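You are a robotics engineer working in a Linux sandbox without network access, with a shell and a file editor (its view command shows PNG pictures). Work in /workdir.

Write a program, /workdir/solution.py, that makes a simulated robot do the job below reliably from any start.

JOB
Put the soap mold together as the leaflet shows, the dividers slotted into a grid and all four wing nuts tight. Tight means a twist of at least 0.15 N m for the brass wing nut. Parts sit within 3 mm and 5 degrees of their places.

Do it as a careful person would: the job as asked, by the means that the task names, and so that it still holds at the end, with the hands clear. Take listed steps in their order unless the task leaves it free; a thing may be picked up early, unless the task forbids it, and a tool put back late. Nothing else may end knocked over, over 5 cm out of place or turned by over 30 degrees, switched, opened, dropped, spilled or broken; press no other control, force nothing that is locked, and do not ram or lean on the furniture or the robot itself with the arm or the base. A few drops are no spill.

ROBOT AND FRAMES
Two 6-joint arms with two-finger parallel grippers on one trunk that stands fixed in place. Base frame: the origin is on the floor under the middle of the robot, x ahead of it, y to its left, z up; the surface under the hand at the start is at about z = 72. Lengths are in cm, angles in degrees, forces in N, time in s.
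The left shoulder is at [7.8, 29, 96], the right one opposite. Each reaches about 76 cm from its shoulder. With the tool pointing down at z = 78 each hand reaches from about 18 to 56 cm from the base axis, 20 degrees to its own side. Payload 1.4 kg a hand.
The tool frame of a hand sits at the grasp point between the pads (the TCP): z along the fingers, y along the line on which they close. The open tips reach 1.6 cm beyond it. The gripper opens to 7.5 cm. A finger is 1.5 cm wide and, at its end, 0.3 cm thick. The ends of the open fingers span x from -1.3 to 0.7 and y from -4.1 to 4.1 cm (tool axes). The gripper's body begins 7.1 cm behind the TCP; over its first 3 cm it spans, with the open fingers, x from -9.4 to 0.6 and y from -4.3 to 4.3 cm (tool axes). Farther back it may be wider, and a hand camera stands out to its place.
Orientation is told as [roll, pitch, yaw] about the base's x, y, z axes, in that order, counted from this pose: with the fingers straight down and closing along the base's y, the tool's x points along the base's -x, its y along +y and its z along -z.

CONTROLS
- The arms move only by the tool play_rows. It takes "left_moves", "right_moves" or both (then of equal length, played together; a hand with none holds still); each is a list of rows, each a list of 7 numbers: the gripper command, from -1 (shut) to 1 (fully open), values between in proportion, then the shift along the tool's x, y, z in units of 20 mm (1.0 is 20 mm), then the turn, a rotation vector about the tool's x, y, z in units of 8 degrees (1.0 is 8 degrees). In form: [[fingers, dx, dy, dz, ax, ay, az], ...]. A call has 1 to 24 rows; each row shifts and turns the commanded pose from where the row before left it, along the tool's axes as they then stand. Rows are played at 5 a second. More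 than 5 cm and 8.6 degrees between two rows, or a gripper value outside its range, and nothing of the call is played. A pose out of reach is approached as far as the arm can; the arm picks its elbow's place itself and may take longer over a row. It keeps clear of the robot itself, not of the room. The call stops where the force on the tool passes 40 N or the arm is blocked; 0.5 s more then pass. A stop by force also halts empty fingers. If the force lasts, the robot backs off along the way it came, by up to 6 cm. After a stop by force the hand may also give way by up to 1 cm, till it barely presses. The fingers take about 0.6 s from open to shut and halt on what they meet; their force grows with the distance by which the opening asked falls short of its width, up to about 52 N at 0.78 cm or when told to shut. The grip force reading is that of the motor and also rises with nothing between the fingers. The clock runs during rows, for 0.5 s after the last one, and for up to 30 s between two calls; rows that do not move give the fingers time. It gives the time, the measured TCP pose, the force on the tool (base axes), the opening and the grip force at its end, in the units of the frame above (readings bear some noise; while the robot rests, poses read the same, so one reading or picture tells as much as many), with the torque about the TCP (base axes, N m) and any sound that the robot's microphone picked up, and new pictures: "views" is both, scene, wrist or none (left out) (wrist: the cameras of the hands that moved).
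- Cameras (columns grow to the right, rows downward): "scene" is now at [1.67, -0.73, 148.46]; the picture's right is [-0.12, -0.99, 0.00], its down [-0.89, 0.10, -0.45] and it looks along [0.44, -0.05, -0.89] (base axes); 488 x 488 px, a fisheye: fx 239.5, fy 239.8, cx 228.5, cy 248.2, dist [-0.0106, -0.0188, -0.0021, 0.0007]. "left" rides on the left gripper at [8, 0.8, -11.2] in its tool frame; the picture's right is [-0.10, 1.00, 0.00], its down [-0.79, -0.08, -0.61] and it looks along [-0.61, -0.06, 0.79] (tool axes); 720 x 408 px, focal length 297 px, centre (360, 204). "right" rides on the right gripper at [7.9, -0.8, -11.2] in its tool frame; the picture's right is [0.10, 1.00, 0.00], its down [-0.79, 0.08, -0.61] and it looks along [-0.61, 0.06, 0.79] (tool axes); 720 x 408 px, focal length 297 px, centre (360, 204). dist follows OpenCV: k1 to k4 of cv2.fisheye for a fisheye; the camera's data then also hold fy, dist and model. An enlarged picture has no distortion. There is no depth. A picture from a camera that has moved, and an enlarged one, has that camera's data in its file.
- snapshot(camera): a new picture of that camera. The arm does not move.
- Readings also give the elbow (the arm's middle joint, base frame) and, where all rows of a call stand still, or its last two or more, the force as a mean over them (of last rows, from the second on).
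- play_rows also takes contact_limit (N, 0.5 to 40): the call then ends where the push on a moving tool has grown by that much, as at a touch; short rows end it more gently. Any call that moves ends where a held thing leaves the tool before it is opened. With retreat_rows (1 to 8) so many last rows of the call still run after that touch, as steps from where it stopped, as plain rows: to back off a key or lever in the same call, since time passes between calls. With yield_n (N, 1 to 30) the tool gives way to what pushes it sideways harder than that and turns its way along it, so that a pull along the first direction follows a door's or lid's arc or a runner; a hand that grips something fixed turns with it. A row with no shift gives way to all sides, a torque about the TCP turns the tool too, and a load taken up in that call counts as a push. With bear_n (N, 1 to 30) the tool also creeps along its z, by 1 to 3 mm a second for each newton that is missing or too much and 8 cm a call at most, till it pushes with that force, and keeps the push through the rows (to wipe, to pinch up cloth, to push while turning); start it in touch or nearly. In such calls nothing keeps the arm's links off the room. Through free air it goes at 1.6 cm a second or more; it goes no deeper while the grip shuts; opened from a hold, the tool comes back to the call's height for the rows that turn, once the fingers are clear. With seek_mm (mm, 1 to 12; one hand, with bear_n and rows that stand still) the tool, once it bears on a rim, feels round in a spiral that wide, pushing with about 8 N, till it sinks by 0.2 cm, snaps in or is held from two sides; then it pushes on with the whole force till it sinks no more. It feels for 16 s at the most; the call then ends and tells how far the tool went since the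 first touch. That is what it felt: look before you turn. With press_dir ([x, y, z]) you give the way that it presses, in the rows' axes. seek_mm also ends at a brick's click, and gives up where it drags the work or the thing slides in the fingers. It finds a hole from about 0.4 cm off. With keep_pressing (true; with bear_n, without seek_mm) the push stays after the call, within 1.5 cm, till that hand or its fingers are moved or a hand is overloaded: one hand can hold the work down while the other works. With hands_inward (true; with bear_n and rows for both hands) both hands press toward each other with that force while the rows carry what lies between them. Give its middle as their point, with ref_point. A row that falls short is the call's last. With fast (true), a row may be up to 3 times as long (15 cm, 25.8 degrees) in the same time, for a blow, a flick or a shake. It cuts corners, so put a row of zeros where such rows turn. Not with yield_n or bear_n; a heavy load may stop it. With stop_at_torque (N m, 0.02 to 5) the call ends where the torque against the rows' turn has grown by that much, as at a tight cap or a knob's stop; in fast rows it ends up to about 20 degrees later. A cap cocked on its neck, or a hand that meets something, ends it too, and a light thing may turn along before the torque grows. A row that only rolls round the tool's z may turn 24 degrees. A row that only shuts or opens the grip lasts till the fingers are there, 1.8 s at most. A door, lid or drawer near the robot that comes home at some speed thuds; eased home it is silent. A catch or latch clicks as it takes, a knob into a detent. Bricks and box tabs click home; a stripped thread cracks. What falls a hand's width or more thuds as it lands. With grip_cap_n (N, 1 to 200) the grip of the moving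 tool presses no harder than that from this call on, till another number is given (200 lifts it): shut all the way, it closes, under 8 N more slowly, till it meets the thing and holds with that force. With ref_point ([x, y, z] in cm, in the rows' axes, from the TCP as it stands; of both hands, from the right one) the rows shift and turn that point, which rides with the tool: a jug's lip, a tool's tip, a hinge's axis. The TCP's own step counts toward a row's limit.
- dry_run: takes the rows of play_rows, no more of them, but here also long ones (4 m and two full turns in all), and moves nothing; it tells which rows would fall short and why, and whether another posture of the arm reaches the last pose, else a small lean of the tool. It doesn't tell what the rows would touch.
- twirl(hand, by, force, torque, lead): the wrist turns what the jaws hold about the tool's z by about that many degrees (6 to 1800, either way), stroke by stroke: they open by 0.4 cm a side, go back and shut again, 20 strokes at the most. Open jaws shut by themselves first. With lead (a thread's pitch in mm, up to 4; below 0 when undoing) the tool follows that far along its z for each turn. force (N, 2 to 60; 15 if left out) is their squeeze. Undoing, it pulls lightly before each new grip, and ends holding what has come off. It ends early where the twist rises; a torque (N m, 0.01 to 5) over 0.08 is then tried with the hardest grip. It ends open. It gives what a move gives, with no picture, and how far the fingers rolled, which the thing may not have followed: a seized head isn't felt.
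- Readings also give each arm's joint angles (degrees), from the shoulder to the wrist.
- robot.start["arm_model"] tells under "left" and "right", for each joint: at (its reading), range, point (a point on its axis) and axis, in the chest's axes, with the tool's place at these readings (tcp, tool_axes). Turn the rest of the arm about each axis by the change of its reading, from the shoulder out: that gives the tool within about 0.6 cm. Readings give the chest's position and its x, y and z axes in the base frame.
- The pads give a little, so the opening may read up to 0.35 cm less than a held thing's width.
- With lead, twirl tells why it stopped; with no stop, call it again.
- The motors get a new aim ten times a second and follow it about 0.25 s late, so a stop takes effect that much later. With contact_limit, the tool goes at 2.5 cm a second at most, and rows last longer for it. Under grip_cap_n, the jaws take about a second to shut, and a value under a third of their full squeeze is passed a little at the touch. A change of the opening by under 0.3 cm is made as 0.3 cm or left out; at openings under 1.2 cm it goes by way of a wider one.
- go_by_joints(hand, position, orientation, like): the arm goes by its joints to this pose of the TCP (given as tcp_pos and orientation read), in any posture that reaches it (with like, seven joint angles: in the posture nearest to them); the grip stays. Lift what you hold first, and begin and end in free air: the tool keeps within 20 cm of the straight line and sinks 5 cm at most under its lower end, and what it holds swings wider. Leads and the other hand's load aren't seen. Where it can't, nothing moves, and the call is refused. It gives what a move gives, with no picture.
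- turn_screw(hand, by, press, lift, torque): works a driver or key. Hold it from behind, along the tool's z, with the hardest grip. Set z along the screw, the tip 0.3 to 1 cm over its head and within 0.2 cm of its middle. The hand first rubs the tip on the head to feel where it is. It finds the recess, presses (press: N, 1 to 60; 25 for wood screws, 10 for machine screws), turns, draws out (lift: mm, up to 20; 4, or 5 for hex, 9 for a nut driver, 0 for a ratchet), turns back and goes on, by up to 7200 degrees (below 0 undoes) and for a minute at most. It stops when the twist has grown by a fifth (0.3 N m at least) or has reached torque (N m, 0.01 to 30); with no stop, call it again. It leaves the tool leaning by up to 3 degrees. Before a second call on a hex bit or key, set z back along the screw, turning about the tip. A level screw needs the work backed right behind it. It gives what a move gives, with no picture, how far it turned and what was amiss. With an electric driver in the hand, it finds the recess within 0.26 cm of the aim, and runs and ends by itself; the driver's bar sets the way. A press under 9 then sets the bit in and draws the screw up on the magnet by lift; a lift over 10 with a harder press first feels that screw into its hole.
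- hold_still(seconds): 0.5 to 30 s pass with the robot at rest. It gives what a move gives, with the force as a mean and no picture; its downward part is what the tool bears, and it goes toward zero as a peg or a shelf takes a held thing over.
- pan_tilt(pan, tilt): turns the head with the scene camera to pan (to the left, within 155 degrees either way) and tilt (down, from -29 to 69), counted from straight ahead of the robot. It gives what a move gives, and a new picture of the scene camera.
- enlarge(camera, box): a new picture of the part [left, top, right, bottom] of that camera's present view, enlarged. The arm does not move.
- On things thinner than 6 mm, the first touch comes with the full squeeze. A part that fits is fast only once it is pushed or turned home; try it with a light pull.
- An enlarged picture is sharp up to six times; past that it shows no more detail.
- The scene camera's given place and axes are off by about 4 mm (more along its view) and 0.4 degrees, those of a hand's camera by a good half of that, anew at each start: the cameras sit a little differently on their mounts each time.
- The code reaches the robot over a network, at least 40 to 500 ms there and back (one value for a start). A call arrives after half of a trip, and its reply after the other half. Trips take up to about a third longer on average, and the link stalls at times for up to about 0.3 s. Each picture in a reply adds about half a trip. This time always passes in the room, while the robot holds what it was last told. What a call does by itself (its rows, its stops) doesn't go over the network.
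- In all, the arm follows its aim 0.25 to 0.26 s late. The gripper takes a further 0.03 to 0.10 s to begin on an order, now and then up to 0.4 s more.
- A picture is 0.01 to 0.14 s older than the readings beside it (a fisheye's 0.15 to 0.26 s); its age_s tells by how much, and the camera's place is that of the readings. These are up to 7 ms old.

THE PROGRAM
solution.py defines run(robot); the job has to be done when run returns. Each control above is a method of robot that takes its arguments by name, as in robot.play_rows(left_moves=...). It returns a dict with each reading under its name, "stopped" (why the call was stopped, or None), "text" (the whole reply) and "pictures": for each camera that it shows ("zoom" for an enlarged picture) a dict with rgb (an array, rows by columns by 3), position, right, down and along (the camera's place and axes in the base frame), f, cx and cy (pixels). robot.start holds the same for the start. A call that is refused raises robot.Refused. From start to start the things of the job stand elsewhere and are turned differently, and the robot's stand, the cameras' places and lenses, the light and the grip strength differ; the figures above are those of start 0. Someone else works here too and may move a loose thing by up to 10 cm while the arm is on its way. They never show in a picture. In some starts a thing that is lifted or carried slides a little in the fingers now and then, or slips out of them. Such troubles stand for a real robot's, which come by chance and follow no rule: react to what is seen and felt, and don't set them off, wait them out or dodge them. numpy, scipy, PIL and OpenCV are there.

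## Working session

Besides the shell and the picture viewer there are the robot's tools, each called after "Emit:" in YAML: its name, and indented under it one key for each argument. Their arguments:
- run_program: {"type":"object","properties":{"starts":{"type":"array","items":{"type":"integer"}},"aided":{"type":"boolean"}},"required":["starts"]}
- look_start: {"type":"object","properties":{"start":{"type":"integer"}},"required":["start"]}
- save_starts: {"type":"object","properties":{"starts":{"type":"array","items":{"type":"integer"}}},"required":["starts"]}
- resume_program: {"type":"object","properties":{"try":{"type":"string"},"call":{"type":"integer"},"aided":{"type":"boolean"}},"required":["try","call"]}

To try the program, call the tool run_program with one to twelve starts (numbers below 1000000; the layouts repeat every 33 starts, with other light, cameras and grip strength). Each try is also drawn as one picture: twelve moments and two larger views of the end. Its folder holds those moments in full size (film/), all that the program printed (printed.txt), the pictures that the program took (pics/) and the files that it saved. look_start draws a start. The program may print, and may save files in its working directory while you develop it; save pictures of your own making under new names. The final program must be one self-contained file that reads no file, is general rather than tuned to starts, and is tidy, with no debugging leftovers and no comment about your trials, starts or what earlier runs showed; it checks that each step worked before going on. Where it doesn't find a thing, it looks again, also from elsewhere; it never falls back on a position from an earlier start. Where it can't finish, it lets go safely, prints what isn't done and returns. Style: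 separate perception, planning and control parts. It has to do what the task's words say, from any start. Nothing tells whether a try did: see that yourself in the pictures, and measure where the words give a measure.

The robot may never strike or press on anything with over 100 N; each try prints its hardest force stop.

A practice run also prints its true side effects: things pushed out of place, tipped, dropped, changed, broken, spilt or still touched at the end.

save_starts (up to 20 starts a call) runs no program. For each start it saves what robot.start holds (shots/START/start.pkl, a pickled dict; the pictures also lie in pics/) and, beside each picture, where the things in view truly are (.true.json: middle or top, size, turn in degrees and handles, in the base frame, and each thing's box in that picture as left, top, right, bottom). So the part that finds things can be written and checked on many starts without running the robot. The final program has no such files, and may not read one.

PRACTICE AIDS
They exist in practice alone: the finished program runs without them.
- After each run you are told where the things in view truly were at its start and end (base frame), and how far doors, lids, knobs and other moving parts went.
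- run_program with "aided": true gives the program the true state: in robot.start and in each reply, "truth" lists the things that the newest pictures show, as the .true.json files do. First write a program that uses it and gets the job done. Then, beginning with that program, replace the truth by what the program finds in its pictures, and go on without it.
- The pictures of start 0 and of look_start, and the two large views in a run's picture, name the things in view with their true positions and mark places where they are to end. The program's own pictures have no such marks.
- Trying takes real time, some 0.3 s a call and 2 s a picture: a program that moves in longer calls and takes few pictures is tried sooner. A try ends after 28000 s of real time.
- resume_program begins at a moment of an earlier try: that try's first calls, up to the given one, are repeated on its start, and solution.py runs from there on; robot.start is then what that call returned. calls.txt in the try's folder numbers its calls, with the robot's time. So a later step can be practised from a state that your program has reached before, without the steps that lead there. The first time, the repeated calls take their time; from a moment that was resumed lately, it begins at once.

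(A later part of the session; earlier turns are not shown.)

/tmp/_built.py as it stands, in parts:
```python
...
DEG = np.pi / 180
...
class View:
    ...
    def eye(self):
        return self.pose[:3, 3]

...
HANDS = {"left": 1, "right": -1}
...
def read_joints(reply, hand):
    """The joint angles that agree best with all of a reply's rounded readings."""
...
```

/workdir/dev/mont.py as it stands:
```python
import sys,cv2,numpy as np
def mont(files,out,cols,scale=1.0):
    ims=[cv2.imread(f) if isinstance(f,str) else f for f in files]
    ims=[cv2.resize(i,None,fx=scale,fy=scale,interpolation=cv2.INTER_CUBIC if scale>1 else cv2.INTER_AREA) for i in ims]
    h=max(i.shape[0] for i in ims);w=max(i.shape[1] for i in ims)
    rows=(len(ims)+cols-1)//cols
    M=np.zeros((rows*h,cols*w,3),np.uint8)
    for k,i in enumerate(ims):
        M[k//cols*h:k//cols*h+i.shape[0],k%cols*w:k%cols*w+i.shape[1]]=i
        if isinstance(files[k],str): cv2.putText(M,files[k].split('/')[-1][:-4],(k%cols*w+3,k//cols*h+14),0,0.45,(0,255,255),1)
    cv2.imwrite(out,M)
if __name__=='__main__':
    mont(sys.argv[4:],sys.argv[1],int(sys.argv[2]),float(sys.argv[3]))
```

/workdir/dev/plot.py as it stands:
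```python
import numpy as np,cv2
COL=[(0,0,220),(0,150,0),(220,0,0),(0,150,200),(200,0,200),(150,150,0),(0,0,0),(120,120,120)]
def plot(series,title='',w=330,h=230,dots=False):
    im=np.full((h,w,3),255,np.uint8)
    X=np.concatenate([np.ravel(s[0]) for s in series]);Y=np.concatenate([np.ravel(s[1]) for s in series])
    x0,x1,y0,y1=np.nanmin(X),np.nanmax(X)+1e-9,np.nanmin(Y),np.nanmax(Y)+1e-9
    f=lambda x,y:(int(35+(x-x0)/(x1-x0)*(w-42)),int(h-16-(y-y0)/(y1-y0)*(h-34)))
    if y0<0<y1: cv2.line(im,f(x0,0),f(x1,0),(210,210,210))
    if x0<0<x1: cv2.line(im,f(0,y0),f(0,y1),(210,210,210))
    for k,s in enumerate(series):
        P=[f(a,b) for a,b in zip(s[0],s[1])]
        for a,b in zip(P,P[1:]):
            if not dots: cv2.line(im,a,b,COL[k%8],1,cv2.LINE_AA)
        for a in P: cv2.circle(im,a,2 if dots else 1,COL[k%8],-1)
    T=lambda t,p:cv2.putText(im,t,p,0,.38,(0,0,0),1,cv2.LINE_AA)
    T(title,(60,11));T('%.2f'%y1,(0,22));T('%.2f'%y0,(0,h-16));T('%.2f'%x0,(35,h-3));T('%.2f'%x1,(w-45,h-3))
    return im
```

```bash
cd /workdir; cat > dev/t18.py <<'E'
from lib import *
from plot import plot
L=pickle.load(open('runs/013_start0/steps.pkl','rb'))
tag=np.array([l[0] for l in L]);A=np.array([l[1] for l in L])/DEG
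ims=[]
for j in range(6):
    m=tag=='tiny';ims.append(plot([(np.arange(m.sum()),A[m,a,1,j]-A[m,a,1,j][0]) for a in(0,1)]+[(np.arange(m.sum()),A[m,0,0,j]-A[m,0,0,j][0])],f'pos j{j}',w=450))
for j in range(6):
    m=tag=='tiny';ims.append(plot([(np.arange(m.sum()),A[m,a,0,j]-A[m,a,1,j]) for a in(0,1)],f'lag j{j}',w=450))
for j in range(3,6):
    m=tag=='one%d'%j;ims.append(plot([(np.arange(m.sum()),A[m,a,0,j]-A[m,a,1,j]) for a in(0,1)],f'alone lag j{j}',w=450))
for t in('big','bigger'):
    m=tag==t;l=A[m,:,0]-A[m,:,1];print(t,l[::2].mean(0),l[1::2].mean(0),l[::2].std(0),l[1::2].std(0),sep='\n')
mont(ims,'/tmp/m.png',3)
E
python3 dev/t18.py
```

```text
Traceback (most recent call last):
  File "/workdir/dev/t18.py", line 3, in <module>
    L=pickle.load(open('runs/013_start0/steps.pkl','rb'))
                  ~~~~^^^^^^^^^^^^^^^^^^^^^^^^^^^^^^^^^^
FileNotFoundError: [Errno 2] No such file or directory: 'runs/013_start0/steps.pkl'
```

View /tmp/m.png

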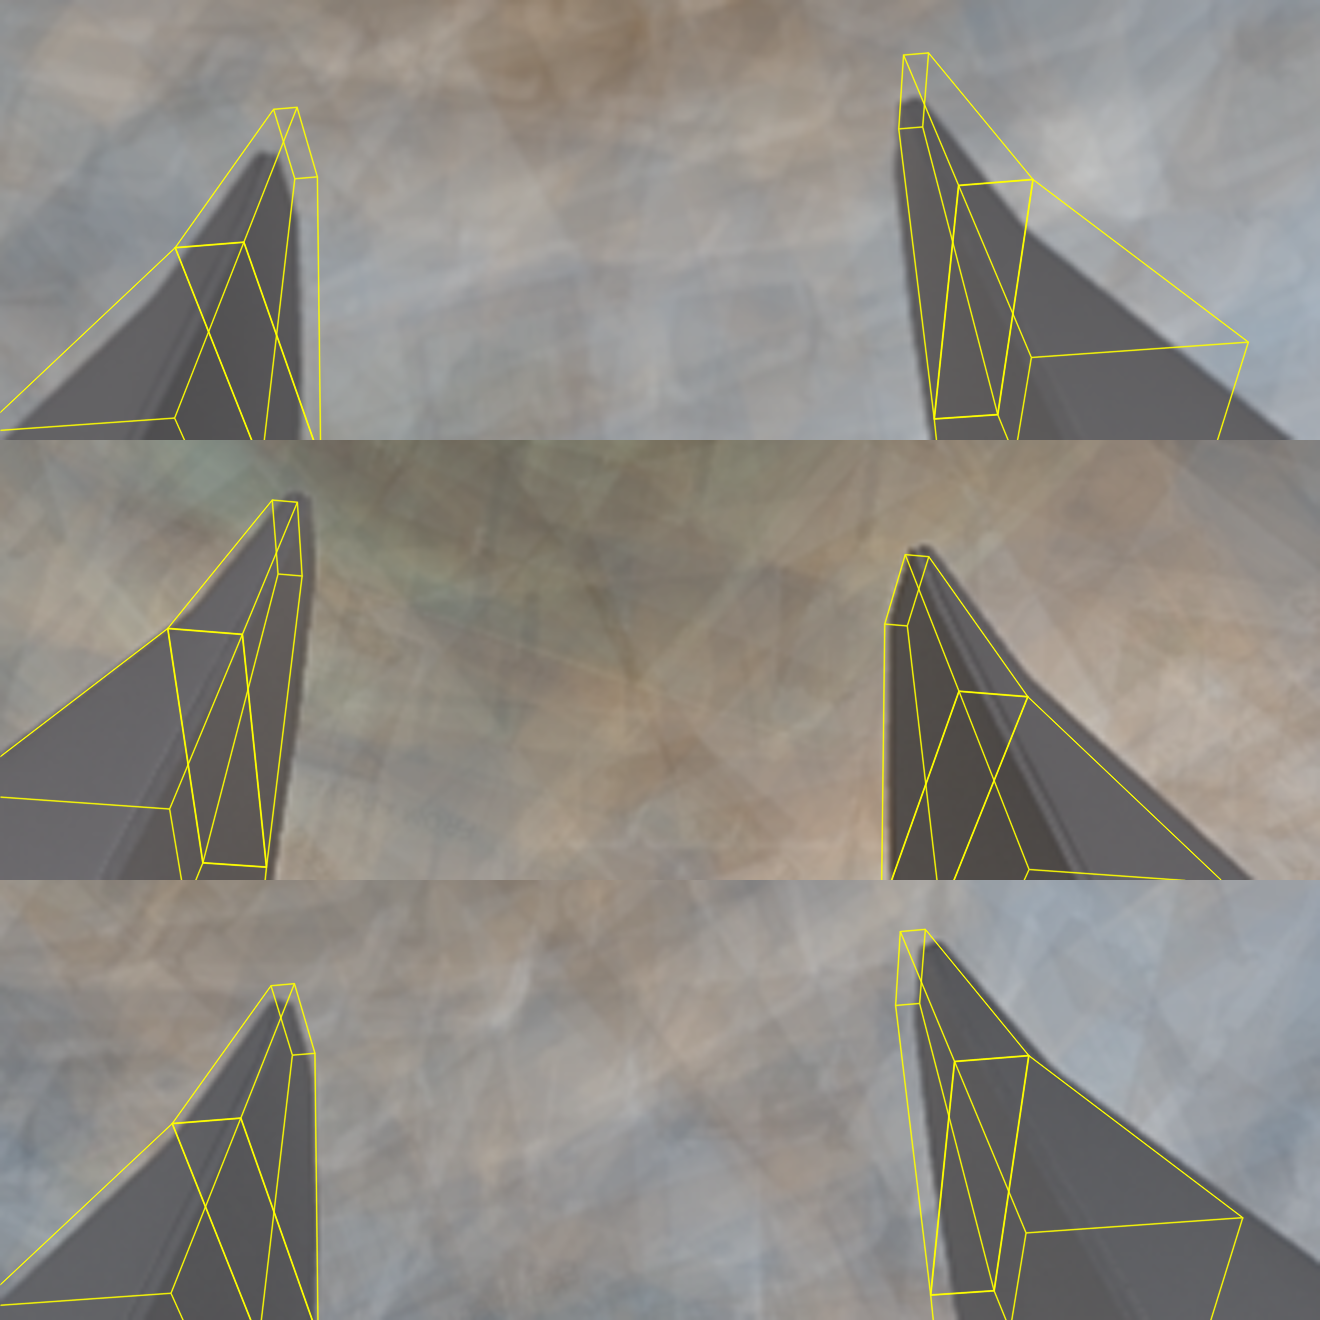

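```bash
cd /workdir; cat > dev/t18.py <<'E'
from lib import *
from plot import plot
L=pickle.load(open('runs/013_start0/log.pkl','rb'))
steps=[('tiny',np.array([.04,.05,.05,.05,.05,.05])*sg) for sg in [1]*45+[-1]*45]+[('one%d'%j,np.eye(6)[j]*.1) for j in range(3,6) for k in range(20)]+[('big',np.ones(6)*1.6*(-1)**k) for k in range(16)]
tag=np.array([s[0] for s in steps]);C=np.cumsum([s[1] for s in steps],0)
Q=np.array([[read_joints(l[2],h)/DEG for h in HANDS] for l in L[2:2+len(steps)]])
A=np.stack([np.repeat(C[:,None],2,1),Q],2);A[:,:,0]+=(Q-A[:,:,0])[tag=='big'].mean(0)
ims=[]
for j in range(6):
    m=tag=='tiny';ims.append(plot([(np.arange(m.sum()),A[m,a,1,j]-A[m,a,1,j][0]) for a in(0,1)]+[(np.arange(m.sum()),A[m,0,0,j]-A[m,0,0,j][0])],f'pos j{j}',w=450,h=190))
for j in range(6):
    m=tag=='tiny';ims.append(plot([(np.arange(m.sum()),A[m,a,0,j]-A[m,a,1,j]) for a in(0,1)],f'lag j{j}',w=450,h=190))
for j in range(3,6):
    m=tag=='one%d'%j;ims.append(plot([(np.arange(m.sum()),A[m,a,0,j]-A[m,a,1,j]) for a in(0,1)],f'alone lag j{j}',w=450,h=190))
for t in('big',):
    m=tag==t;l=A[m,:,0]-A[m,:,1];print(t,l[::2].mean(0),l[::2].std(0),l[1::2].std(0),sep='\n')
mont(ims,'/tmp/m.png',3)
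E
python3 dev/t18.py
```

```text
big
[[0.3  0.74 0.36 0.18 0.29 0.22]
 [0.3  0.73 0.31 0.26 0.22 0.19]]
[[0.12 0.08 0.24 0.12 0.12 0.15]
 [0.17 0.26 0.33 0.14 0.15 0.18]]
[[0.16 0.08 0.36 0.25 0.11 0.14]
 [0.11 0.23 0.24 0.2  0.07 0.1 ]]
```

View /tmp/m.png

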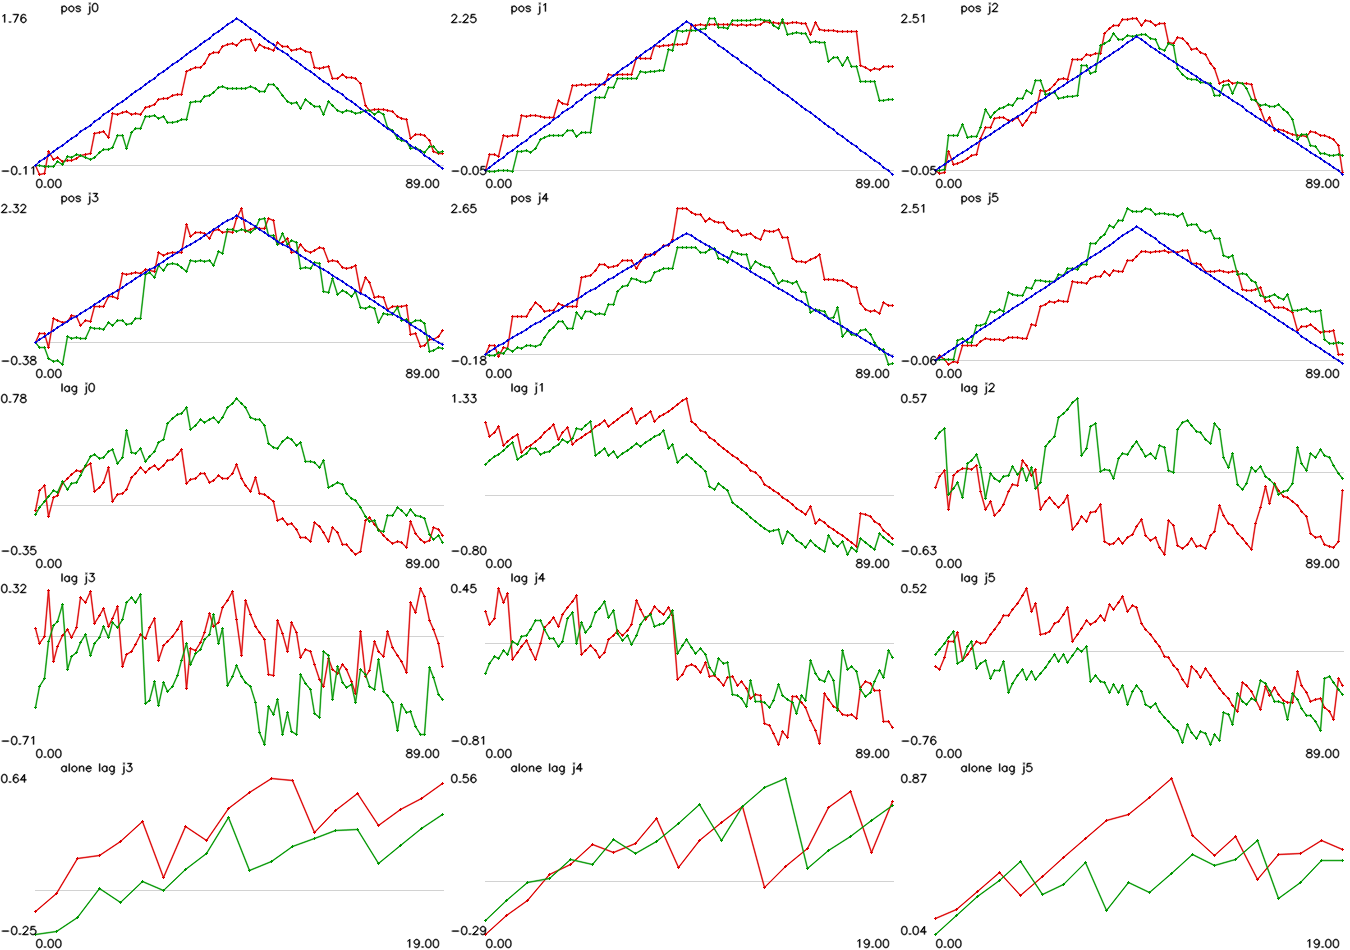

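```bash
cd /workdir; ls dev dev/src runs | head -120; wc -l dev/src/*.py
```

```text
dev:
e1.py
e2.py
e3.py
e4.py
e5.py
e6.py
e7.py
e8.py
e9.py
explib.py
kin.py
lib.py
mk.sh
mont.py
plot.py
rig.py
src
t1.py
t1.txt
t10.py
t11.py
t12.py
t13.py
t14.py
t15.py
t16.py
t17.py
t18.py
t2.py
t3.py
t4.py
t5.py
t6.py
t7.py
t8.py
t9.py

dev/src:
a_geometry.py
b_models.py
c_vision.py
c_vision2.py
d_arm.py
f_control.py
g_calib.py

runs:
002_start1
003_start0
004_start0
005_start0
006_start0
007_start0
008_start0
008_start1
008_start2
008_start3
008_start4
008_start5
008_start6
008_start7
008_start8
008_start9
009_start0
010_start0
010_start1
010_start2
011_start0
011_start3
011_start4
011_start5
012_start0
012_start5
013_start0
  108 dev/src/a_geometry.py
  190 dev/src/b_models.py
  313 dev/src/c_vision.py
  245 dev/src/c_vision2.py
  114 dev/src/d_arm.py
  193 dev/src/f_control.py
   63 dev/src/g_calib.py
 1226 total
```

```bash
cd /workdir; cat dev/src/a_geometry.py dev/src/b_models.py
```

```text
"""Assembles the soap mold with two soft arms, steered by the cameras.

Parts of this file: geometry, part models, perception, arm model, planning, control, the job.
Lengths are in cm; angles are in radians unless a name or a comment says degrees.
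"""
import itertools

import cv2
import numpy as np
from scipy import ndimage
from scipy.optimize import least_squares
from scipy.spatial import ConvexHull
from scipy.spatial.transform import Rotation

# ======================================================================================
# Geometry
# ======================================================================================

X, Y, Z = np.eye(3)
DEG = np.pi / 180
TOOL_DOWN = np.diag([-1.0, 1.0, -1.0])


def unit(v):
    v = np.asarray(v, float)
    return v / np.maximum(np.linalg.norm(v, axis=-1, keepdims=True), 1e-12)


def length(v):
    return float(np.linalg.norm(v))


def wrap(angle):
    return (angle + np.pi) % (2 * np.pi) - np.pi


def turn(vector):
    """The rotation matrix of a rotation vector."""
    return cv2.Rodrigues(np.array(vector, float))[0]


def turn_of(rotation):
    """The rotation vector of a rotation matrix."""
    return Rotation.from_matrix(rotation).as_rotvec()


def frame(position=(0, 0, 0), rotation=None):
    pose = np.eye(4)
    pose[:3, 3] = position
    if rotation is not None:
        pose[:3, :3] = rotation
    return pose


def flat(x, y, z, yaw=0.0):
    return frame((x, y, z), turn(Z * yaw))


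def inverse(pose):
    return frame(-pose[:3, :3].T @ pose[:3, 3], pose[:3, :3].T)


def apply(pose, points):
    return np.asarray(points, float) @ pose[:3, :3].T + pose[:3, 3]


def yaw_of(pose):
    return float(np.arctan2(pose[1, 0], pose[0, 0]))


def shifted(pose, shift):
    return frame(pose[:3, 3] + shift, pose[:3, :3])


def twisted(pose, twist, pivot):
    """The pose after a shift twist[:3] and a turn twist[3:] about the pivot."""
    rotation = turn(twist[3:])
    return frame(pivot + rotation @ (pose[:3, 3] - pivot) + twist[:3], rotation @ pose[:3, :3])


def twist_between(start, end):
    return np.r_[end[:3, 3] - start[:3, 3], turn_of(end[:3, :3] @ start[:3, :3].T)]


def blend(start, end, share):
    return twisted(start, twist_between(start, end) * share, start[:3, 3])


def angle_between(a, b):
    return float(np.arccos(np.clip(unit(a) @ unit(b), -1, 1)))


def tool_rotation(degrees):
    """The tool's axes for [roll, pitch, yaw] as the robot tells them."""
    return Rotation.from_euler("xyz", degrees, degrees=True).as_matrix() @ TOOL_DOWN


def tool_degrees(rotation):
    return Rotation.from_matrix(rotation @ TOOL_DOWN).as_euler("xyz", degrees=True)


def tool_axes(approach, closing):
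    """The tool's axes with z along approach and y as near to closing as can be."""
    z = unit(approach)
    y = unit(closing - z * (closing @ z))
    return np.column_stack([np.cross(y, z), y, z])


# ======================================================================================
# Models of the kit and of the gripper, as unions of convex solids
# ======================================================================================

TABLE_Z = 72.0
PLATE = np.array([21.0, 29.0, 2.0])
STUD_X, STUD_Y, STUD_TOP = 8.55, 11.2, 9.7
WALL_HEIGHT, DIVIDER_HEIGHT, BAR_HEIGHT = 5.0, 4.4, 1.2
HOLE_SIDE = 0.25                      # a long wall's holes lie this far behind its middle
WHITE_PLACES = (-2.4, 2.4)
GREEN_PLACES = (-6.3, -2.1, 2.1, 6.3)
RACK_PITCH, RACK_FLOOR = 4.2, 0.8

TABLE, PINE, OAK, RACK, DARK, SHEET, WHITE, GREEN, BRASS, STEEL, HOLE, FINGER, ROBOT, UNKNOWN = range(14)


class Solid:
    """The convex hull of some corners: its face planes and its edges."""

    def __init__(self, corners, material, decal=False):
        corners = np.array(corners, float)
        hull = ConvexHull(corners)
        _, first, face = np.unique(hull.equations.round(4) + 0.0, axis=0, return_index=True,
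                                   return_inverse=True)
        self.corners, self.material = corners[hull.vertices], material
        self.planes = hull.equations[first]
        self.edges = []
        for i, j in zip(*np.nonzero(hull.neighbors > np.arange(len(face))[:, None])):
            normals = self.planes[face[[i, hull.neighbors[i, j]]], :3]
            if normals[0] @ normals[1] < 0.9999 and not (decal and normals[:, 2].max() < 0.5):
                self.edges.append((*corners[np.delete(hull.simplices[i], j)], *normals))


def box(x, y, z, material, decal=False):
    return Solid(list(itertools.product(x, y, z)), material, decal)


def slab(outline, y, material):
    """An outline in x and z, drawn out along y."""
    return Solid([(x, side, z) for x, z in outline for side in y], material)


def round_solid(x, y, rings, material, decal=False, sides=12):
    """A body of revolution about an upright axis, from (height, radius) pairs."""
    angles = (np.arange(sides) + 0.5) * 2 * np.pi / sides
    grow = 2 / (1 + np.cos(np.pi / sides))
    return Solid([(x + grow * r * np.cos(a), y + grow * r * np.sin(a), z)
                  for z, r in rings for a in angles], material, decal)


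def panel(x0, x1, z0, z1, cuts):
    """A rectangle with its corners cut: bottom left, bottom right, top right, top left."""
    a, b, c, d = cuts
    return [(x0, z0 + a), (x0 + a, z0), (x1 - b, z0), (x1, z0 + b),
            (x1, z1 - c), (x1 - c, z1), (x0 + d, z1), (x0, z1 - d)]


def both(half):
    return (-half, half)


class Shape:
    """Solids, with points spread along their edges for matching against pictures."""

    def __init__(self, solids, spacing=0.2):
        self.solids = solids
        rows = []
        for solid in solids:
            for a, b, n1, n2 in solid.edges:
                count = max(1, int(round(length(b - a) / spacing)))
                for i in range(count):
                    rows.append(np.r_[a + (b - a) * (i + 0.5) / count, unit(b - a), n1, n2,
                                      length(b - a) / count, (i * 0.618034 + len(rows) * 1e-9) % 1])
        rows = np.array(rows)
        self.points, self.tangents = rows[:, 0:3], rows[:, 3:6]
        self.normals1, self.normals2 = rows[:, 6:9], rows[:, 9:12]
        self.spacing, self.rank = rows[:, 12], rows[:, 13]
        self.crease = (self.normals1 * self.normals2).sum(1) < 0.8
        corners = np.vstack([solid.corners for solid in solids])
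        self.low, self.high = corners.min(0), corners.max(0)
        self.corners = np.array(list(itertools.product(*zip(self.low, self.high))))


def base_shape():
    top = PLATE[2]
    solids = [box(both(PLATE[0] / 2), both(PLATE[1] / 2), (0, top), OAK),
              box(both(6.5), both(10.0), (top, top + 0.01), SHEET, decal=True)]
    for x, y in itertools.product(both(STUD_X), both(STUD_Y)):
        solids.append(round_solid(x, y, [(top, 0.29), (STUD_TOP - 0.2, 0.29), (STUD_TOP, 0.17)], STEEL))
    return Shape(solids)


def long_wall_shape():
    h, cut = WALL_HEIGHT / 2, 0.15
    solids = [box(both(13.4), (-0.6, 1.1), both(h), PINE),
              slab(panel(-10.45, 10.45, -h, h, [cut] * 4), (-1.1, -0.6), PINE),
              slab(panel(11.95, 13.4, -h, h, [cut, 0, 0, cut]), (-1.1, -0.6), PINE),
              slab(panel(-13.4, -11.95, -h, h, [0, cut, cut, 0]), (-1.1, -0.6), PINE)]
    solids += [round_solid(x, HOLE_SIDE, [(h, 0.35), (h + 0.01, 0.35)], HOLE, decal=True)
               for x in both(STUD_Y)]
    return Shape(solids)


def short_wall_shape():
    h, cut, lead = WALL_HEIGHT / 2, 0.25, 0.15
    near, far = WHITE_PLACES[1] - 0.25, WHITE_PLACES[1] + 0.25
    return Shape([slab(panel(-7.65, 7.65, -h, h, [cut] * 4), (-0.25, 0.7), PINE),
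                  slab(panel(-near, near, -h, h, [lead] * 4), (-0.7, -0.25), PINE),
                  slab(panel(far, 7.65, -h, h, [lead, cut, cut, lead]), (-0.7, -0.25), PINE),
                  slab(panel(-7.65, -far, -h, h, [cut, lead, lead, cut]), (-0.7, -0.25), PINE)])


def divider_shape(half, slots, up, material):
    """A divider whose slots open upward (up = 1) or downward (up = -1)."""
    h, cut = DIVIDER_HEIGHT / 2, 0.2
    stops = [-half] + [x + side for x in slots for side in both(0.25)] + [half]
    outlines = [panel(-half, half, -h, 0, [cut, cut, 0, 0])]
    outlines += [panel(a, b, 0, h, [0, 0, cut, cut]) for a, b in zip(stops[::2], stops[1::2])]
    return Shape([slab([(x, up * z) for x, z in outline], both(0.2), material) for outline in outlines])


def bar_shape():
    h = BAR_HEIGHT / 2
    return Shape([box(both(9.9), both(1.0), both(h), DARK)]
                 + [round_solid(x, 0, [(h, 0.35), (h + 0.01, 0.35)], HOLE, decal=True)
                    for x in both(STUD_X)])


def nut_shape():
    """The origin is the middle of the hub's underside; the wings spread along x and rise along z."""
    wing = [(0.6, 0.25), (1.7, 1.15), (1.6, 1.8), (1.15, 1.9), (0.55, 0.9)]
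    return Shape([round_solid(0, 0, [(0, 0.75), (0.9, 0.64)], BRASS, sides=16)]
                 + [slab([(side * x, z) for x, z in wing], both(0.12), BRASS) for side in both(1)],
                 spacing=0.1)


def rack_shape(half_x, half_y, rail_x):
    """A divider holder; its dividers run along x."""
    return Shape([box(both(half_x), both(half_y), (0, RACK_FLOOR), RACK)]
                 + [box((x - 0.6, x + 0.6), both(half_y), (RACK_FLOOR, 2.0), RACK) for x in both(rail_x)])


SHAPES = {
    "base": base_shape(),
    "long wall": long_wall_shape(),
    "short wall": short_wall_shape(),
    "white divider": divider_shape(10.9, GREEN_PLACES, 1, WHITE),
    "green divider": divider_shape(7.1, WHITE_PLACES, -1, GREEN),
    "bar": bar_shape(),
    "nut": nut_shape(),
    "white rack": rack_shape(9.0, 4.2, 7.9),
    "green rack": rack_shape(5.2, 8.4, 4.1),
    "leaflet": Shape([slab([(0, 0), (0, 0.4), (14.0, 26.5), (14.5, 26.3)], both(21.0), SHEET)], spacing=0.5),
}


FINGER_TIP = np.array([0.1, 0.0, 1.55])
FINGER_SECTIONS = [(1.55, -0.52, 0.24), (-1.14, -2.52, 0.72), (-3.9, -4.24, 1.87), (-6.3, -9.0, 2.6)]


def finger_shape(side, material, sections):
    """A finger in tool axes, with its pad at y = 0, from sections of (z, least x, thickness)."""
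    return Shape([Solid([(x, side * y, z) for z, back, thick in pair for x in (back, 0.7) for y in (0, thick)],
                        material) for pair in zip(sections, sections[1:])])


FINGERS = {side: finger_shape(side, ROBOT, FINGER_SECTIONS) for side in both(1)}
PALM = Shape([box((-9.4, 0.7), both(4.3), (-10.1, -6.3), ROBOT),
              round_solid(-4.4, 0, [(-19.5, 3.2), (-10.1, 3.2)], ROBOT)], spacing=1.0)
CAMERA_STICK = Shape([box((6.3, 9.6), both(2.2), (-13.5, -9.9), ROBOT),
                      box((0.0, 7.0), both(1.5), (-14.0, -11.0), ROBOT)], spacing=1.0)


class Body:
    """A thing in the room with its believed pose."""

    def __init__(self, kind, pose, shape=None):
        self.kind, self.pose = kind, pose
        self.shape = shape or SHAPES[kind]

    @property
    def position(self):
        return self.pose[:3, 3]


def gripper_bodies(tool, width):
    return [Body("robot", tool @ frame((0, side * width / 2, 0)), FINGERS[side]) for side in both(1)] \
        + [Body("robot", tool, PALM)]
```

```bash
cd /workdir; cat dev/src/c_vision.py
```

```text
# ======================================================================================
# Perception: fitting the models' edges to pictures
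# ======================================================================================

# A material's look on an upward face: log brightness, log(red / green), log(blue / green).
# The last number is the share of its colour that it keeps in deep shade.
LOOKS = np.array([
    [3.95, -0.28, 0.20, 0.0],   # TABLE
    [4.85, 0.30, -0.48, 0.6],   # PINE
    [4.35, 0.40, -0.50, 0.5],   # OAK
    [3.95, 0.28, -0.38, 0.2],   # RACK
    [3.70, 0.25, -0.12, 0.2],   # DARK
    [5.05, 0.05, -0.05, 0.0],   # SHEET
    [5.15, 0.08, -0.10, 0.0],   # WHITE
    [4.55, -0.36, -0.24, 0.4],  # GREEN
    [4.20, 0.38, -0.58, 0.3],   # BRASS
    [4.20, 0.10, -0.08, 0.0],   # STEEL
    [3.30, 0.30, -0.30, 0.0],   # HOLE
    [3.60, 0.00, 0.05, 0.0],    # FINGER
    [4.00, 0.00, 0.05, 0.0],    # ROBOT
    [4.30, 0.00, 0.00, 0.0],    # UNKNOWN
])
SIDE_SHADE = 0.35            # how much darker an upright face is
BRIGHTNESS_WEIGHT = 0.5


def colour_miss(looks, expected):
    """How far measured colours are from all that a material can show in light and shade."""
    colour, seen = expected[..., 1:3], looks[..., 1:]
    share = (seen * colour).sum(-1) / ((colour ** 2).sum(-1) + 1e-6)
    return np.linalg.norm(seen - colour * np.clip(share, expected[..., 3], 1.6)[..., None], axis=-1)


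def told_pose(picture):
    axes = np.column_stack([picture["right"], picture["down"], picture["along"]])
    return frame(picture["position"], Rotation.from_matrix(axes).as_matrix())


class View:
    """One picture with its camera. The pose's columns are the picture's right, down and along."""

    def __init__(self, picture, pose=None, blockers=()):
        self.picture, self.rgb = picture, picture["rgb"].astype(np.float32)
        self.told = told_pose(picture)
        self.pose = self.told.copy() if pose is None else pose
        self.f, self.centre = picture["f"], np.array([picture["cx"], picture["cy"]]) - 0.5
        self.size = np.array(self.rgb.shape[1::-1])
        self._blockers = [(b.shape, inverse(self.pose) @ b.pose) for b in blockers]
        logs = np.log(cv2.GaussianBlur(self.rgb, (0, 0), 0.7) + 12)
        self.looks = np.dstack([logs.mean(2), logs[..., 0] - logs[..., 1], logs[..., 2] - logs[..., 1]])

    @property
    def eye(self):
        return self.pose[:3, 3]

    @property
    def blockers(self):
        """The robot's own parts, which keep their place in the picture."""
        return [Body("robot", self.pose @ pose, shape) for shape, pose in self._blockers]

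    def project(self, points):
        """Pixels and depths of points."""
        local = (points - self.eye) @ self.pose[:3, :3]
        depth = local[..., 2]
        return self.centre + self.f * local[..., :2] / np.maximum(depth, 1e-3)[..., None], depth

    def rays(self, pixels):
        """Directions through pixels, scaled to a depth of one."""
        plane = (np.asarray(pixels, float) - self.centre) / self.f
        return np.concatenate([plane, np.ones_like(plane[..., :1])], -1) @ self.pose[:3, :3].T

    def on_level(self, pixels, z):
        rays = self.rays(pixels)
        return self.eye + rays * ((z - self.eye[2]) / rays[..., 2])[..., None]

    def inside(self, pixels, margin=0):
        return ((pixels >= margin) & (pixels <= self.size - 1 - margin)).all(-1)

    def sample(self, image, pixels):
        grid = pixels.reshape(len(pixels), -1, 2).astype(np.float32)
        values = cv2.remap(image, grid, None, cv2.INTER_LINEAR, borderMode=cv2.BORDER_REPLICATE)
        return values.reshape(pixels.shape[:-1] + image.shape[2:])

    def covers(self, corners, pixels):
        """Which pixels lie within the picture of these corners' bounds."""
        spots, depth = self.project(corners)
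        if depth.min() < 0.5:
            return np.full(len(pixels), depth.max() > 0.5)
        return ((pixels >= spots.min(0)) & (pixels <= spots.max(0))).all(1)

    def cast(self, pixels, bodies):
        """What each pixel should show: depth, number of the body (-1 for none), material, normal."""
        rays = self.rays(pixels)
        downward = rays[:, 2] < -0.05
        depth = np.where(downward, (TABLE_Z - self.eye[2]) / np.minimum(rays[:, 2], -0.05), 1e4)
        spot = self.eye + rays * depth[:, None]
        on_table = downward & (spot[:, 0] > 12) & (spot[:, 0] < 90) & (np.abs(spot[:, 1]) < 70)
        material = np.where(on_table, TABLE, UNKNOWN)
        owner, normal = np.full(len(pixels), -1), np.tile(Z, (len(pixels), 1))
        for number, body in enumerate(bodies):
            near = np.nonzero(self.covers(apply(body.pose, body.shape.corners), pixels))[0]
            if not len(near):
                continue
            eye, local = apply(inverse(body.pose), self.eye), rays[near] @ body.pose[:3, :3]
            for solid in body.shape.solids:
                some = np.nonzero(self.covers(apply(body.pose, solid.corners), pixels[near]))[0]
                if not len(some):
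                    continue
                rate = local[some] @ solid.planes[:, :3].T
                rate[np.abs(rate) < 1e-9] = 1e-9
                cross = -(solid.planes[:, :3] @ eye + solid.planes[:, 3]) / rate
                entries = np.where(rate < 0, cross, -np.inf)
                entry, leave = entries.max(1), np.where(rate > 0, cross, np.inf).min(1)
                hit = (entry < leave) & (entry > 0) & (entry < depth[near[some]] - 1e-6)
                index = near[some[hit]]
                depth[index], owner[index], material[index] = entry[hit], number, solid.material
                normal[index] = solid.planes[entries[hit].argmax(1), :3] @ body.pose[:3, :3].T
        return depth, owner, material, normal


class Freedom:
    """A way in which bodies or views may be off together: spread holds one-sigma twists as columns."""

    def __init__(self, movers, pivot, spread):
        self.movers, self.pivot, self.spread = list(movers), np.array(pivot, float), spread
        self.state = np.zeros(spread.shape[1])

    def step(self, change):
        twist = self.spread @ change
        for mover in self.movers:
            mover.pose = twisted(mover.pose, twist, self.pivot)
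        self.pivot = self.pivot + twist[:3]
        self.state = self.state + change


def spread_of(shift, degrees, axes=np.eye(3)):
    """One-sigma twists: shifts along the axes and turns about them; zeros are left out."""
    spread = np.zeros((6, 6))
    spread[:3, :3] = axes * np.broadcast_to(shift, 3)
    spread[3:, 3:] = axes * np.broadcast_to(degrees, 3) * DEG
    return spread[:, np.abs(spread).sum(0) > 0]


def sliding(bodies, shift, degrees):
    """The freedom of things that stand on the table."""
    return Freedom(bodies, np.mean([b.position for b in bodies], 0),
                   spread_of((shift, shift, 0), (0, 0, degrees)))


class Edges:
    """The model edges that one view should show, and how well each offset across them fits."""

    def __init__(self, view, targets, scenery, gap):
        self.view = view
        bodies = list(targets) + [b for b in scenery if b not in targets] + view.blockers
        found = [self._facing(body, gap) for body in targets]
        self.owner = np.concatenate([np.full(len(f[0]), i) for i, f in enumerate(found)])
        self.points, self.pixels, self.across, self.depth = (np.concatenate(c) for c in zip(*found))
        count = len(self.owner)
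        probes = np.concatenate([self.pixels + side * self.across for side in (-1.2, 1.2, -0.05, 0.05)])
        depth, owner, material, normal = (a.reshape(4, count, *a.shape[1:]) for a in view.cast(probes, bodies))
        hidden = depth[2:].min(0) < self.depth - 0.12
        same = (material[0] == material[1]) & ((normal[0] * normal[1]).sum(1) > 0.9) \
            & (np.abs(depth[0] - depth[1]) < 0.3 + 6 * self.depth / view.f)
        keep = ~hidden & ~same & (owner[:2] == self.owner).any(0) & (material[:2] != ROBOT).all(0)
        self.materials = material[:2]
        self.expected = LOOKS[material[:2]]
        self.expected[..., 0] -= SIDE_SHADE * (1 - np.clip(normal[:2, :, 2], 0, 1))
        self.materials, self.expected = self.materials[:, keep], self.expected[:, keep]
        for name in ("owner", "points", "pixels", "across", "depth"):
            setattr(self, name, getattr(self, name)[keep])

    def _facing(self, body, gap):
        """Points on a body's outline and on its creases that face the camera, about gap pixels apart."""
        shape, view = body.shape, self.view
        sight = apply(inverse(body.pose), view.eye) - shape.points
        front1, front2 = (sight * shape.normals1).sum(1) > 0, (sight * shape.normals2).sum(1) > 0
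        keep = np.nonzero((front1 != front2) | (front1 & shape.crease))[0]
        points = apply(body.pose, shape.points[keep])
        pixels, depth = view.project(points)
        along = (view.project(points + 0.01 * shape.tangents[keep] @ body.pose[:3, :3].T)[0] - pixels) / 0.01
        apart = np.linalg.norm(along, axis=1) * shape.spacing[keep]
        good = (depth > 2) & view.inside(pixels, 4) & (shape.rank[keep] < apart / gap) & (apart > 0.3)
        return points[good], pixels[good], unit(along[good])[:, ::-1] * (1, -1), depth[good]

    def rates(self, targets, freedom):
        """Pixels by which each point moves across its edge for one sigma of a freedom."""
        view = self.view
        sign = np.array([body in freedom.movers for body in targets], float)[self.owner] \
            - (view in freedom.movers)
        back = -(self.across * (self.pixels - view.centre)).sum(1) / view.f
        pull = np.column_stack([self.across, back]) @ view.pose[:3, :3].T * (view.f / self.depth)[:, None]
        return np.hstack([pull, np.cross(self.points - freedom.pivot, pull)]) @ freedom.spread * sign[:, None]

    def _profile(self, image, offsets):
        line = self.pixels[:, None] + self.across[:, None] * offsets[..., None]
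        along = self.across[:, None, ::-1] * (1.2, -1.2)
        return sum(self.view.sample(image, line + k * along) for k in (-1, 0, 1)) / 3

    def scores(self, reach):
        """For whole-pixel offsets within reach: how much the picture there looks like this edge."""
        looks = self._profile(self.view.looks, np.arange(-reach - 2.0, reach + 3)[None])
        sides = np.stack([looks[:, :-4], looks[:, 4:]])
        weights = np.array([BRIGHTNESS_WEIGHT, 1, 1])
        step = (looks[:, 3:-1] + looks[:, 4:] - looks[:, :-4] - looks[:, 1:-3]) * weights / 2
        wanted = ((self.expected[1] - self.expected[0])[:, :3] * weights)[:, None]
        size = np.linalg.norm(wanted, axis=2)
        known = self.materials != UNKNOWN
        signed = known.all(0)[:, None] & (self.materials[0] != self.materials[1])[:, None]
        self.contrast = np.maximum(np.where(signed, (step * wanted).sum(2) / np.maximum(size, 0.1),
                                            0.7 * np.linalg.norm(step, axis=2)), 0)
        strength = self.contrast ** 2 / (self.contrast ** 2 + (0.2 * np.clip(size, 0.25, 0.8)) ** 2)
        slack = 0.15 + 0.1 * size + 0.15 * np.isin(self.materials, (STEEL, WHITE, HOLE))[..., None]
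        miss = (colour_miss(sides, self.expected[:, :, None]) / slack) ** 2
        return strength * np.exp(-0.5 * (miss * known[..., None]).sum(0))

    def sharpen(self, offsets):
        """Moves whole-pixel offsets onto the steepest change of colour."""
        steps = np.arange(-3, 3.01, 0.5)
        colours = self._profile(self.view.rgb, offsets[:, None] + steps)
        way = unit(colours[:, 9:11].mean(1) - colours[:, 2:4].mean(1))
        slope = np.maximum(np.einsum("nsc,nc->ns", colours[:, 2:] - colours[:, :-2], way), 0)
        slope = np.maximum(slope - 0.3 * slope[:, 3:8].max(1, keepdims=True), 0) + 1e-6
        centre = np.zeros(len(offsets))
        for _ in range(3):
            weight = slope * np.exp(-0.5 * ((steps[1:-1] - centre[:, None]) / 1.3) ** 2)
            centre = (weight * steps[1:-1]).sum(1) / weight.sum(1)
        return offsets + centre


class Match:
    """The outcome of a fit: how well each body's edges are borne out, and what doubt is left."""

    def __init__(self, targets, owner, agreement, freedoms, covariance):
        self.targets, self.owner, self.agreement = targets, owner, agreement
        self.freedoms, self.covariance = freedoms, covariance

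    def _of(self, bodies):
        return self.agreement[np.isin(self.owner, [self.targets.index(b) for b in bodies or self.targets])]

    def quality(self, *bodies):
        values = self._of(bodies)
        return float(values.sum() / (len(values) + 3))

    def support(self, *bodies):
        return float(self._of(bodies).sum())

    def doubt(self, mover, point, against=None):
        """The standard deviation of a mover's point along x, y and z, against another mover's."""
        rates = np.hstack([
            (f.spread[:3] + np.cross(f.spread[3:].T, point - f.pivot).T)
            * ((mover in f.movers) - (against in f.movers)) for f in self.freedoms])
        return np.sqrt(np.diag(rates @ self.covariance @ rates.T))


def search_freedoms(scores, rates, state, reach, random):
    """The step that puts most edge points on likely edges, by a narrowing random search."""
    if len(scores) > 500:
        some = random.choice(len(scores), 500, replace=False)
        scores, rates = scores[some], rates[some]
    rows = np.arange(len(scores)) * scores.shape[1]
    mean, root = -state, np.eye(len(state))
    for _ in range(9):
        blur = max(0.3 * np.median(np.linalg.norm(rates @ root, axis=1)), 0.8)
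        field = ndimage.gaussian_filter1d(ndimage.maximum_filter1d(scores, 2 * int(blur / 2) + 1, axis=1),
                                          blur * 0.7, axis=1, mode="constant")
        field[:, [0, -1]] = field.mean(1, keepdims=True)
        steps = mean + random.standard_normal((700, len(state))) @ root.T
        offsets = np.clip(np.rint(steps @ rates.T + reach), 0, 2 * reach).astype(np.intp)
        worth = field.ravel()[offsets + rows].mean(1) - 0.002 * ((steps + state) ** 2).sum(1)
        best = steps[np.argsort(-worth)[:35]]
        mean = best[:12].mean(0)
        root = np.linalg.cholesky(0.75 * (best - mean).T @ (best - mean) / 35 + 0.25 * root @ root.T
                                  + 1e-9 * np.eye(len(state)))
    return mean


def fit(views, targets, freedoms, scenery=(), searches=1, gap=6.0):
    """Moves bodies and views within their freedoms till the targets' edges lie on the pictures' edges."""
    random = np.random.default_rng(1)
    splits = np.cumsum([len(f.state) for f in freedoms])[:-1]
    match = Match(targets, np.zeros(0, int), np.zeros(0), freedoms, np.eye(sum(len(f.state) for f in freedoms)))
    for stage in range(searches + 2):
        seen = [e for e in (Edges(view, targets, scenery, gap) for view in views) if len(e.owner)]
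        if not seen:
            break
        state = np.concatenate([f.state for f in freedoms])
        rates = np.vstack([np.hstack([e.rates(targets, f) for f in freedoms]) for e in seen])
        reach = 5
        if stage < searches:
            reach = int(np.clip(2.5 * np.percentile(np.linalg.norm(rates, axis=1), 80) + 3, 6, 70))
        scores = np.vstack([e.scores(reach) for e in seen])
        step = search_freedoms(scores, rates, state, reach, random) if stage < searches else 0 * state
        contrast = np.vstack([e.contrast for e in seen])
        peaks = scores * (contrast >= ndimage.maximum_filter1d(contrast, 3, axis=1))
        bounds = np.cumsum([len(e.owner) for e in seen])[:-1]
        for width in (2.5, 1.5, 1.0) if stage <= searches else (1.2, 0.8):
            apart = np.arange(-reach, reach + 1) - (rates @ step)[:, None]
            pick = (peaks / (1 + (apart / width) ** 2)).argmax(1)
            worth = peaks[np.arange(len(pick)), pick]
            offsets = np.concatenate([e.sharpen(o) for e, o in zip(seen, np.split(pick - reach, bounds))])
            for _ in range(4):
                agreement = worth / (1 + ((offsets - rates @ step) / width) ** 2) ** 2
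                information = rates.T @ (rates * agreement[:, None]) + np.eye(len(state))
                step = np.linalg.solve(information, rates.T @ (agreement * offsets) - state)
        for freedom, change in zip(freedoms, np.split(step, splits)):
            freedom.step(change)
        agreement = worth / (1 + ((offsets - rates @ step) / 1.3) ** 4)
        match = Match(targets, np.concatenate([e.owner for e in seen]), agreement, freedoms,
                      np.linalg.inv(information))
    return match
```

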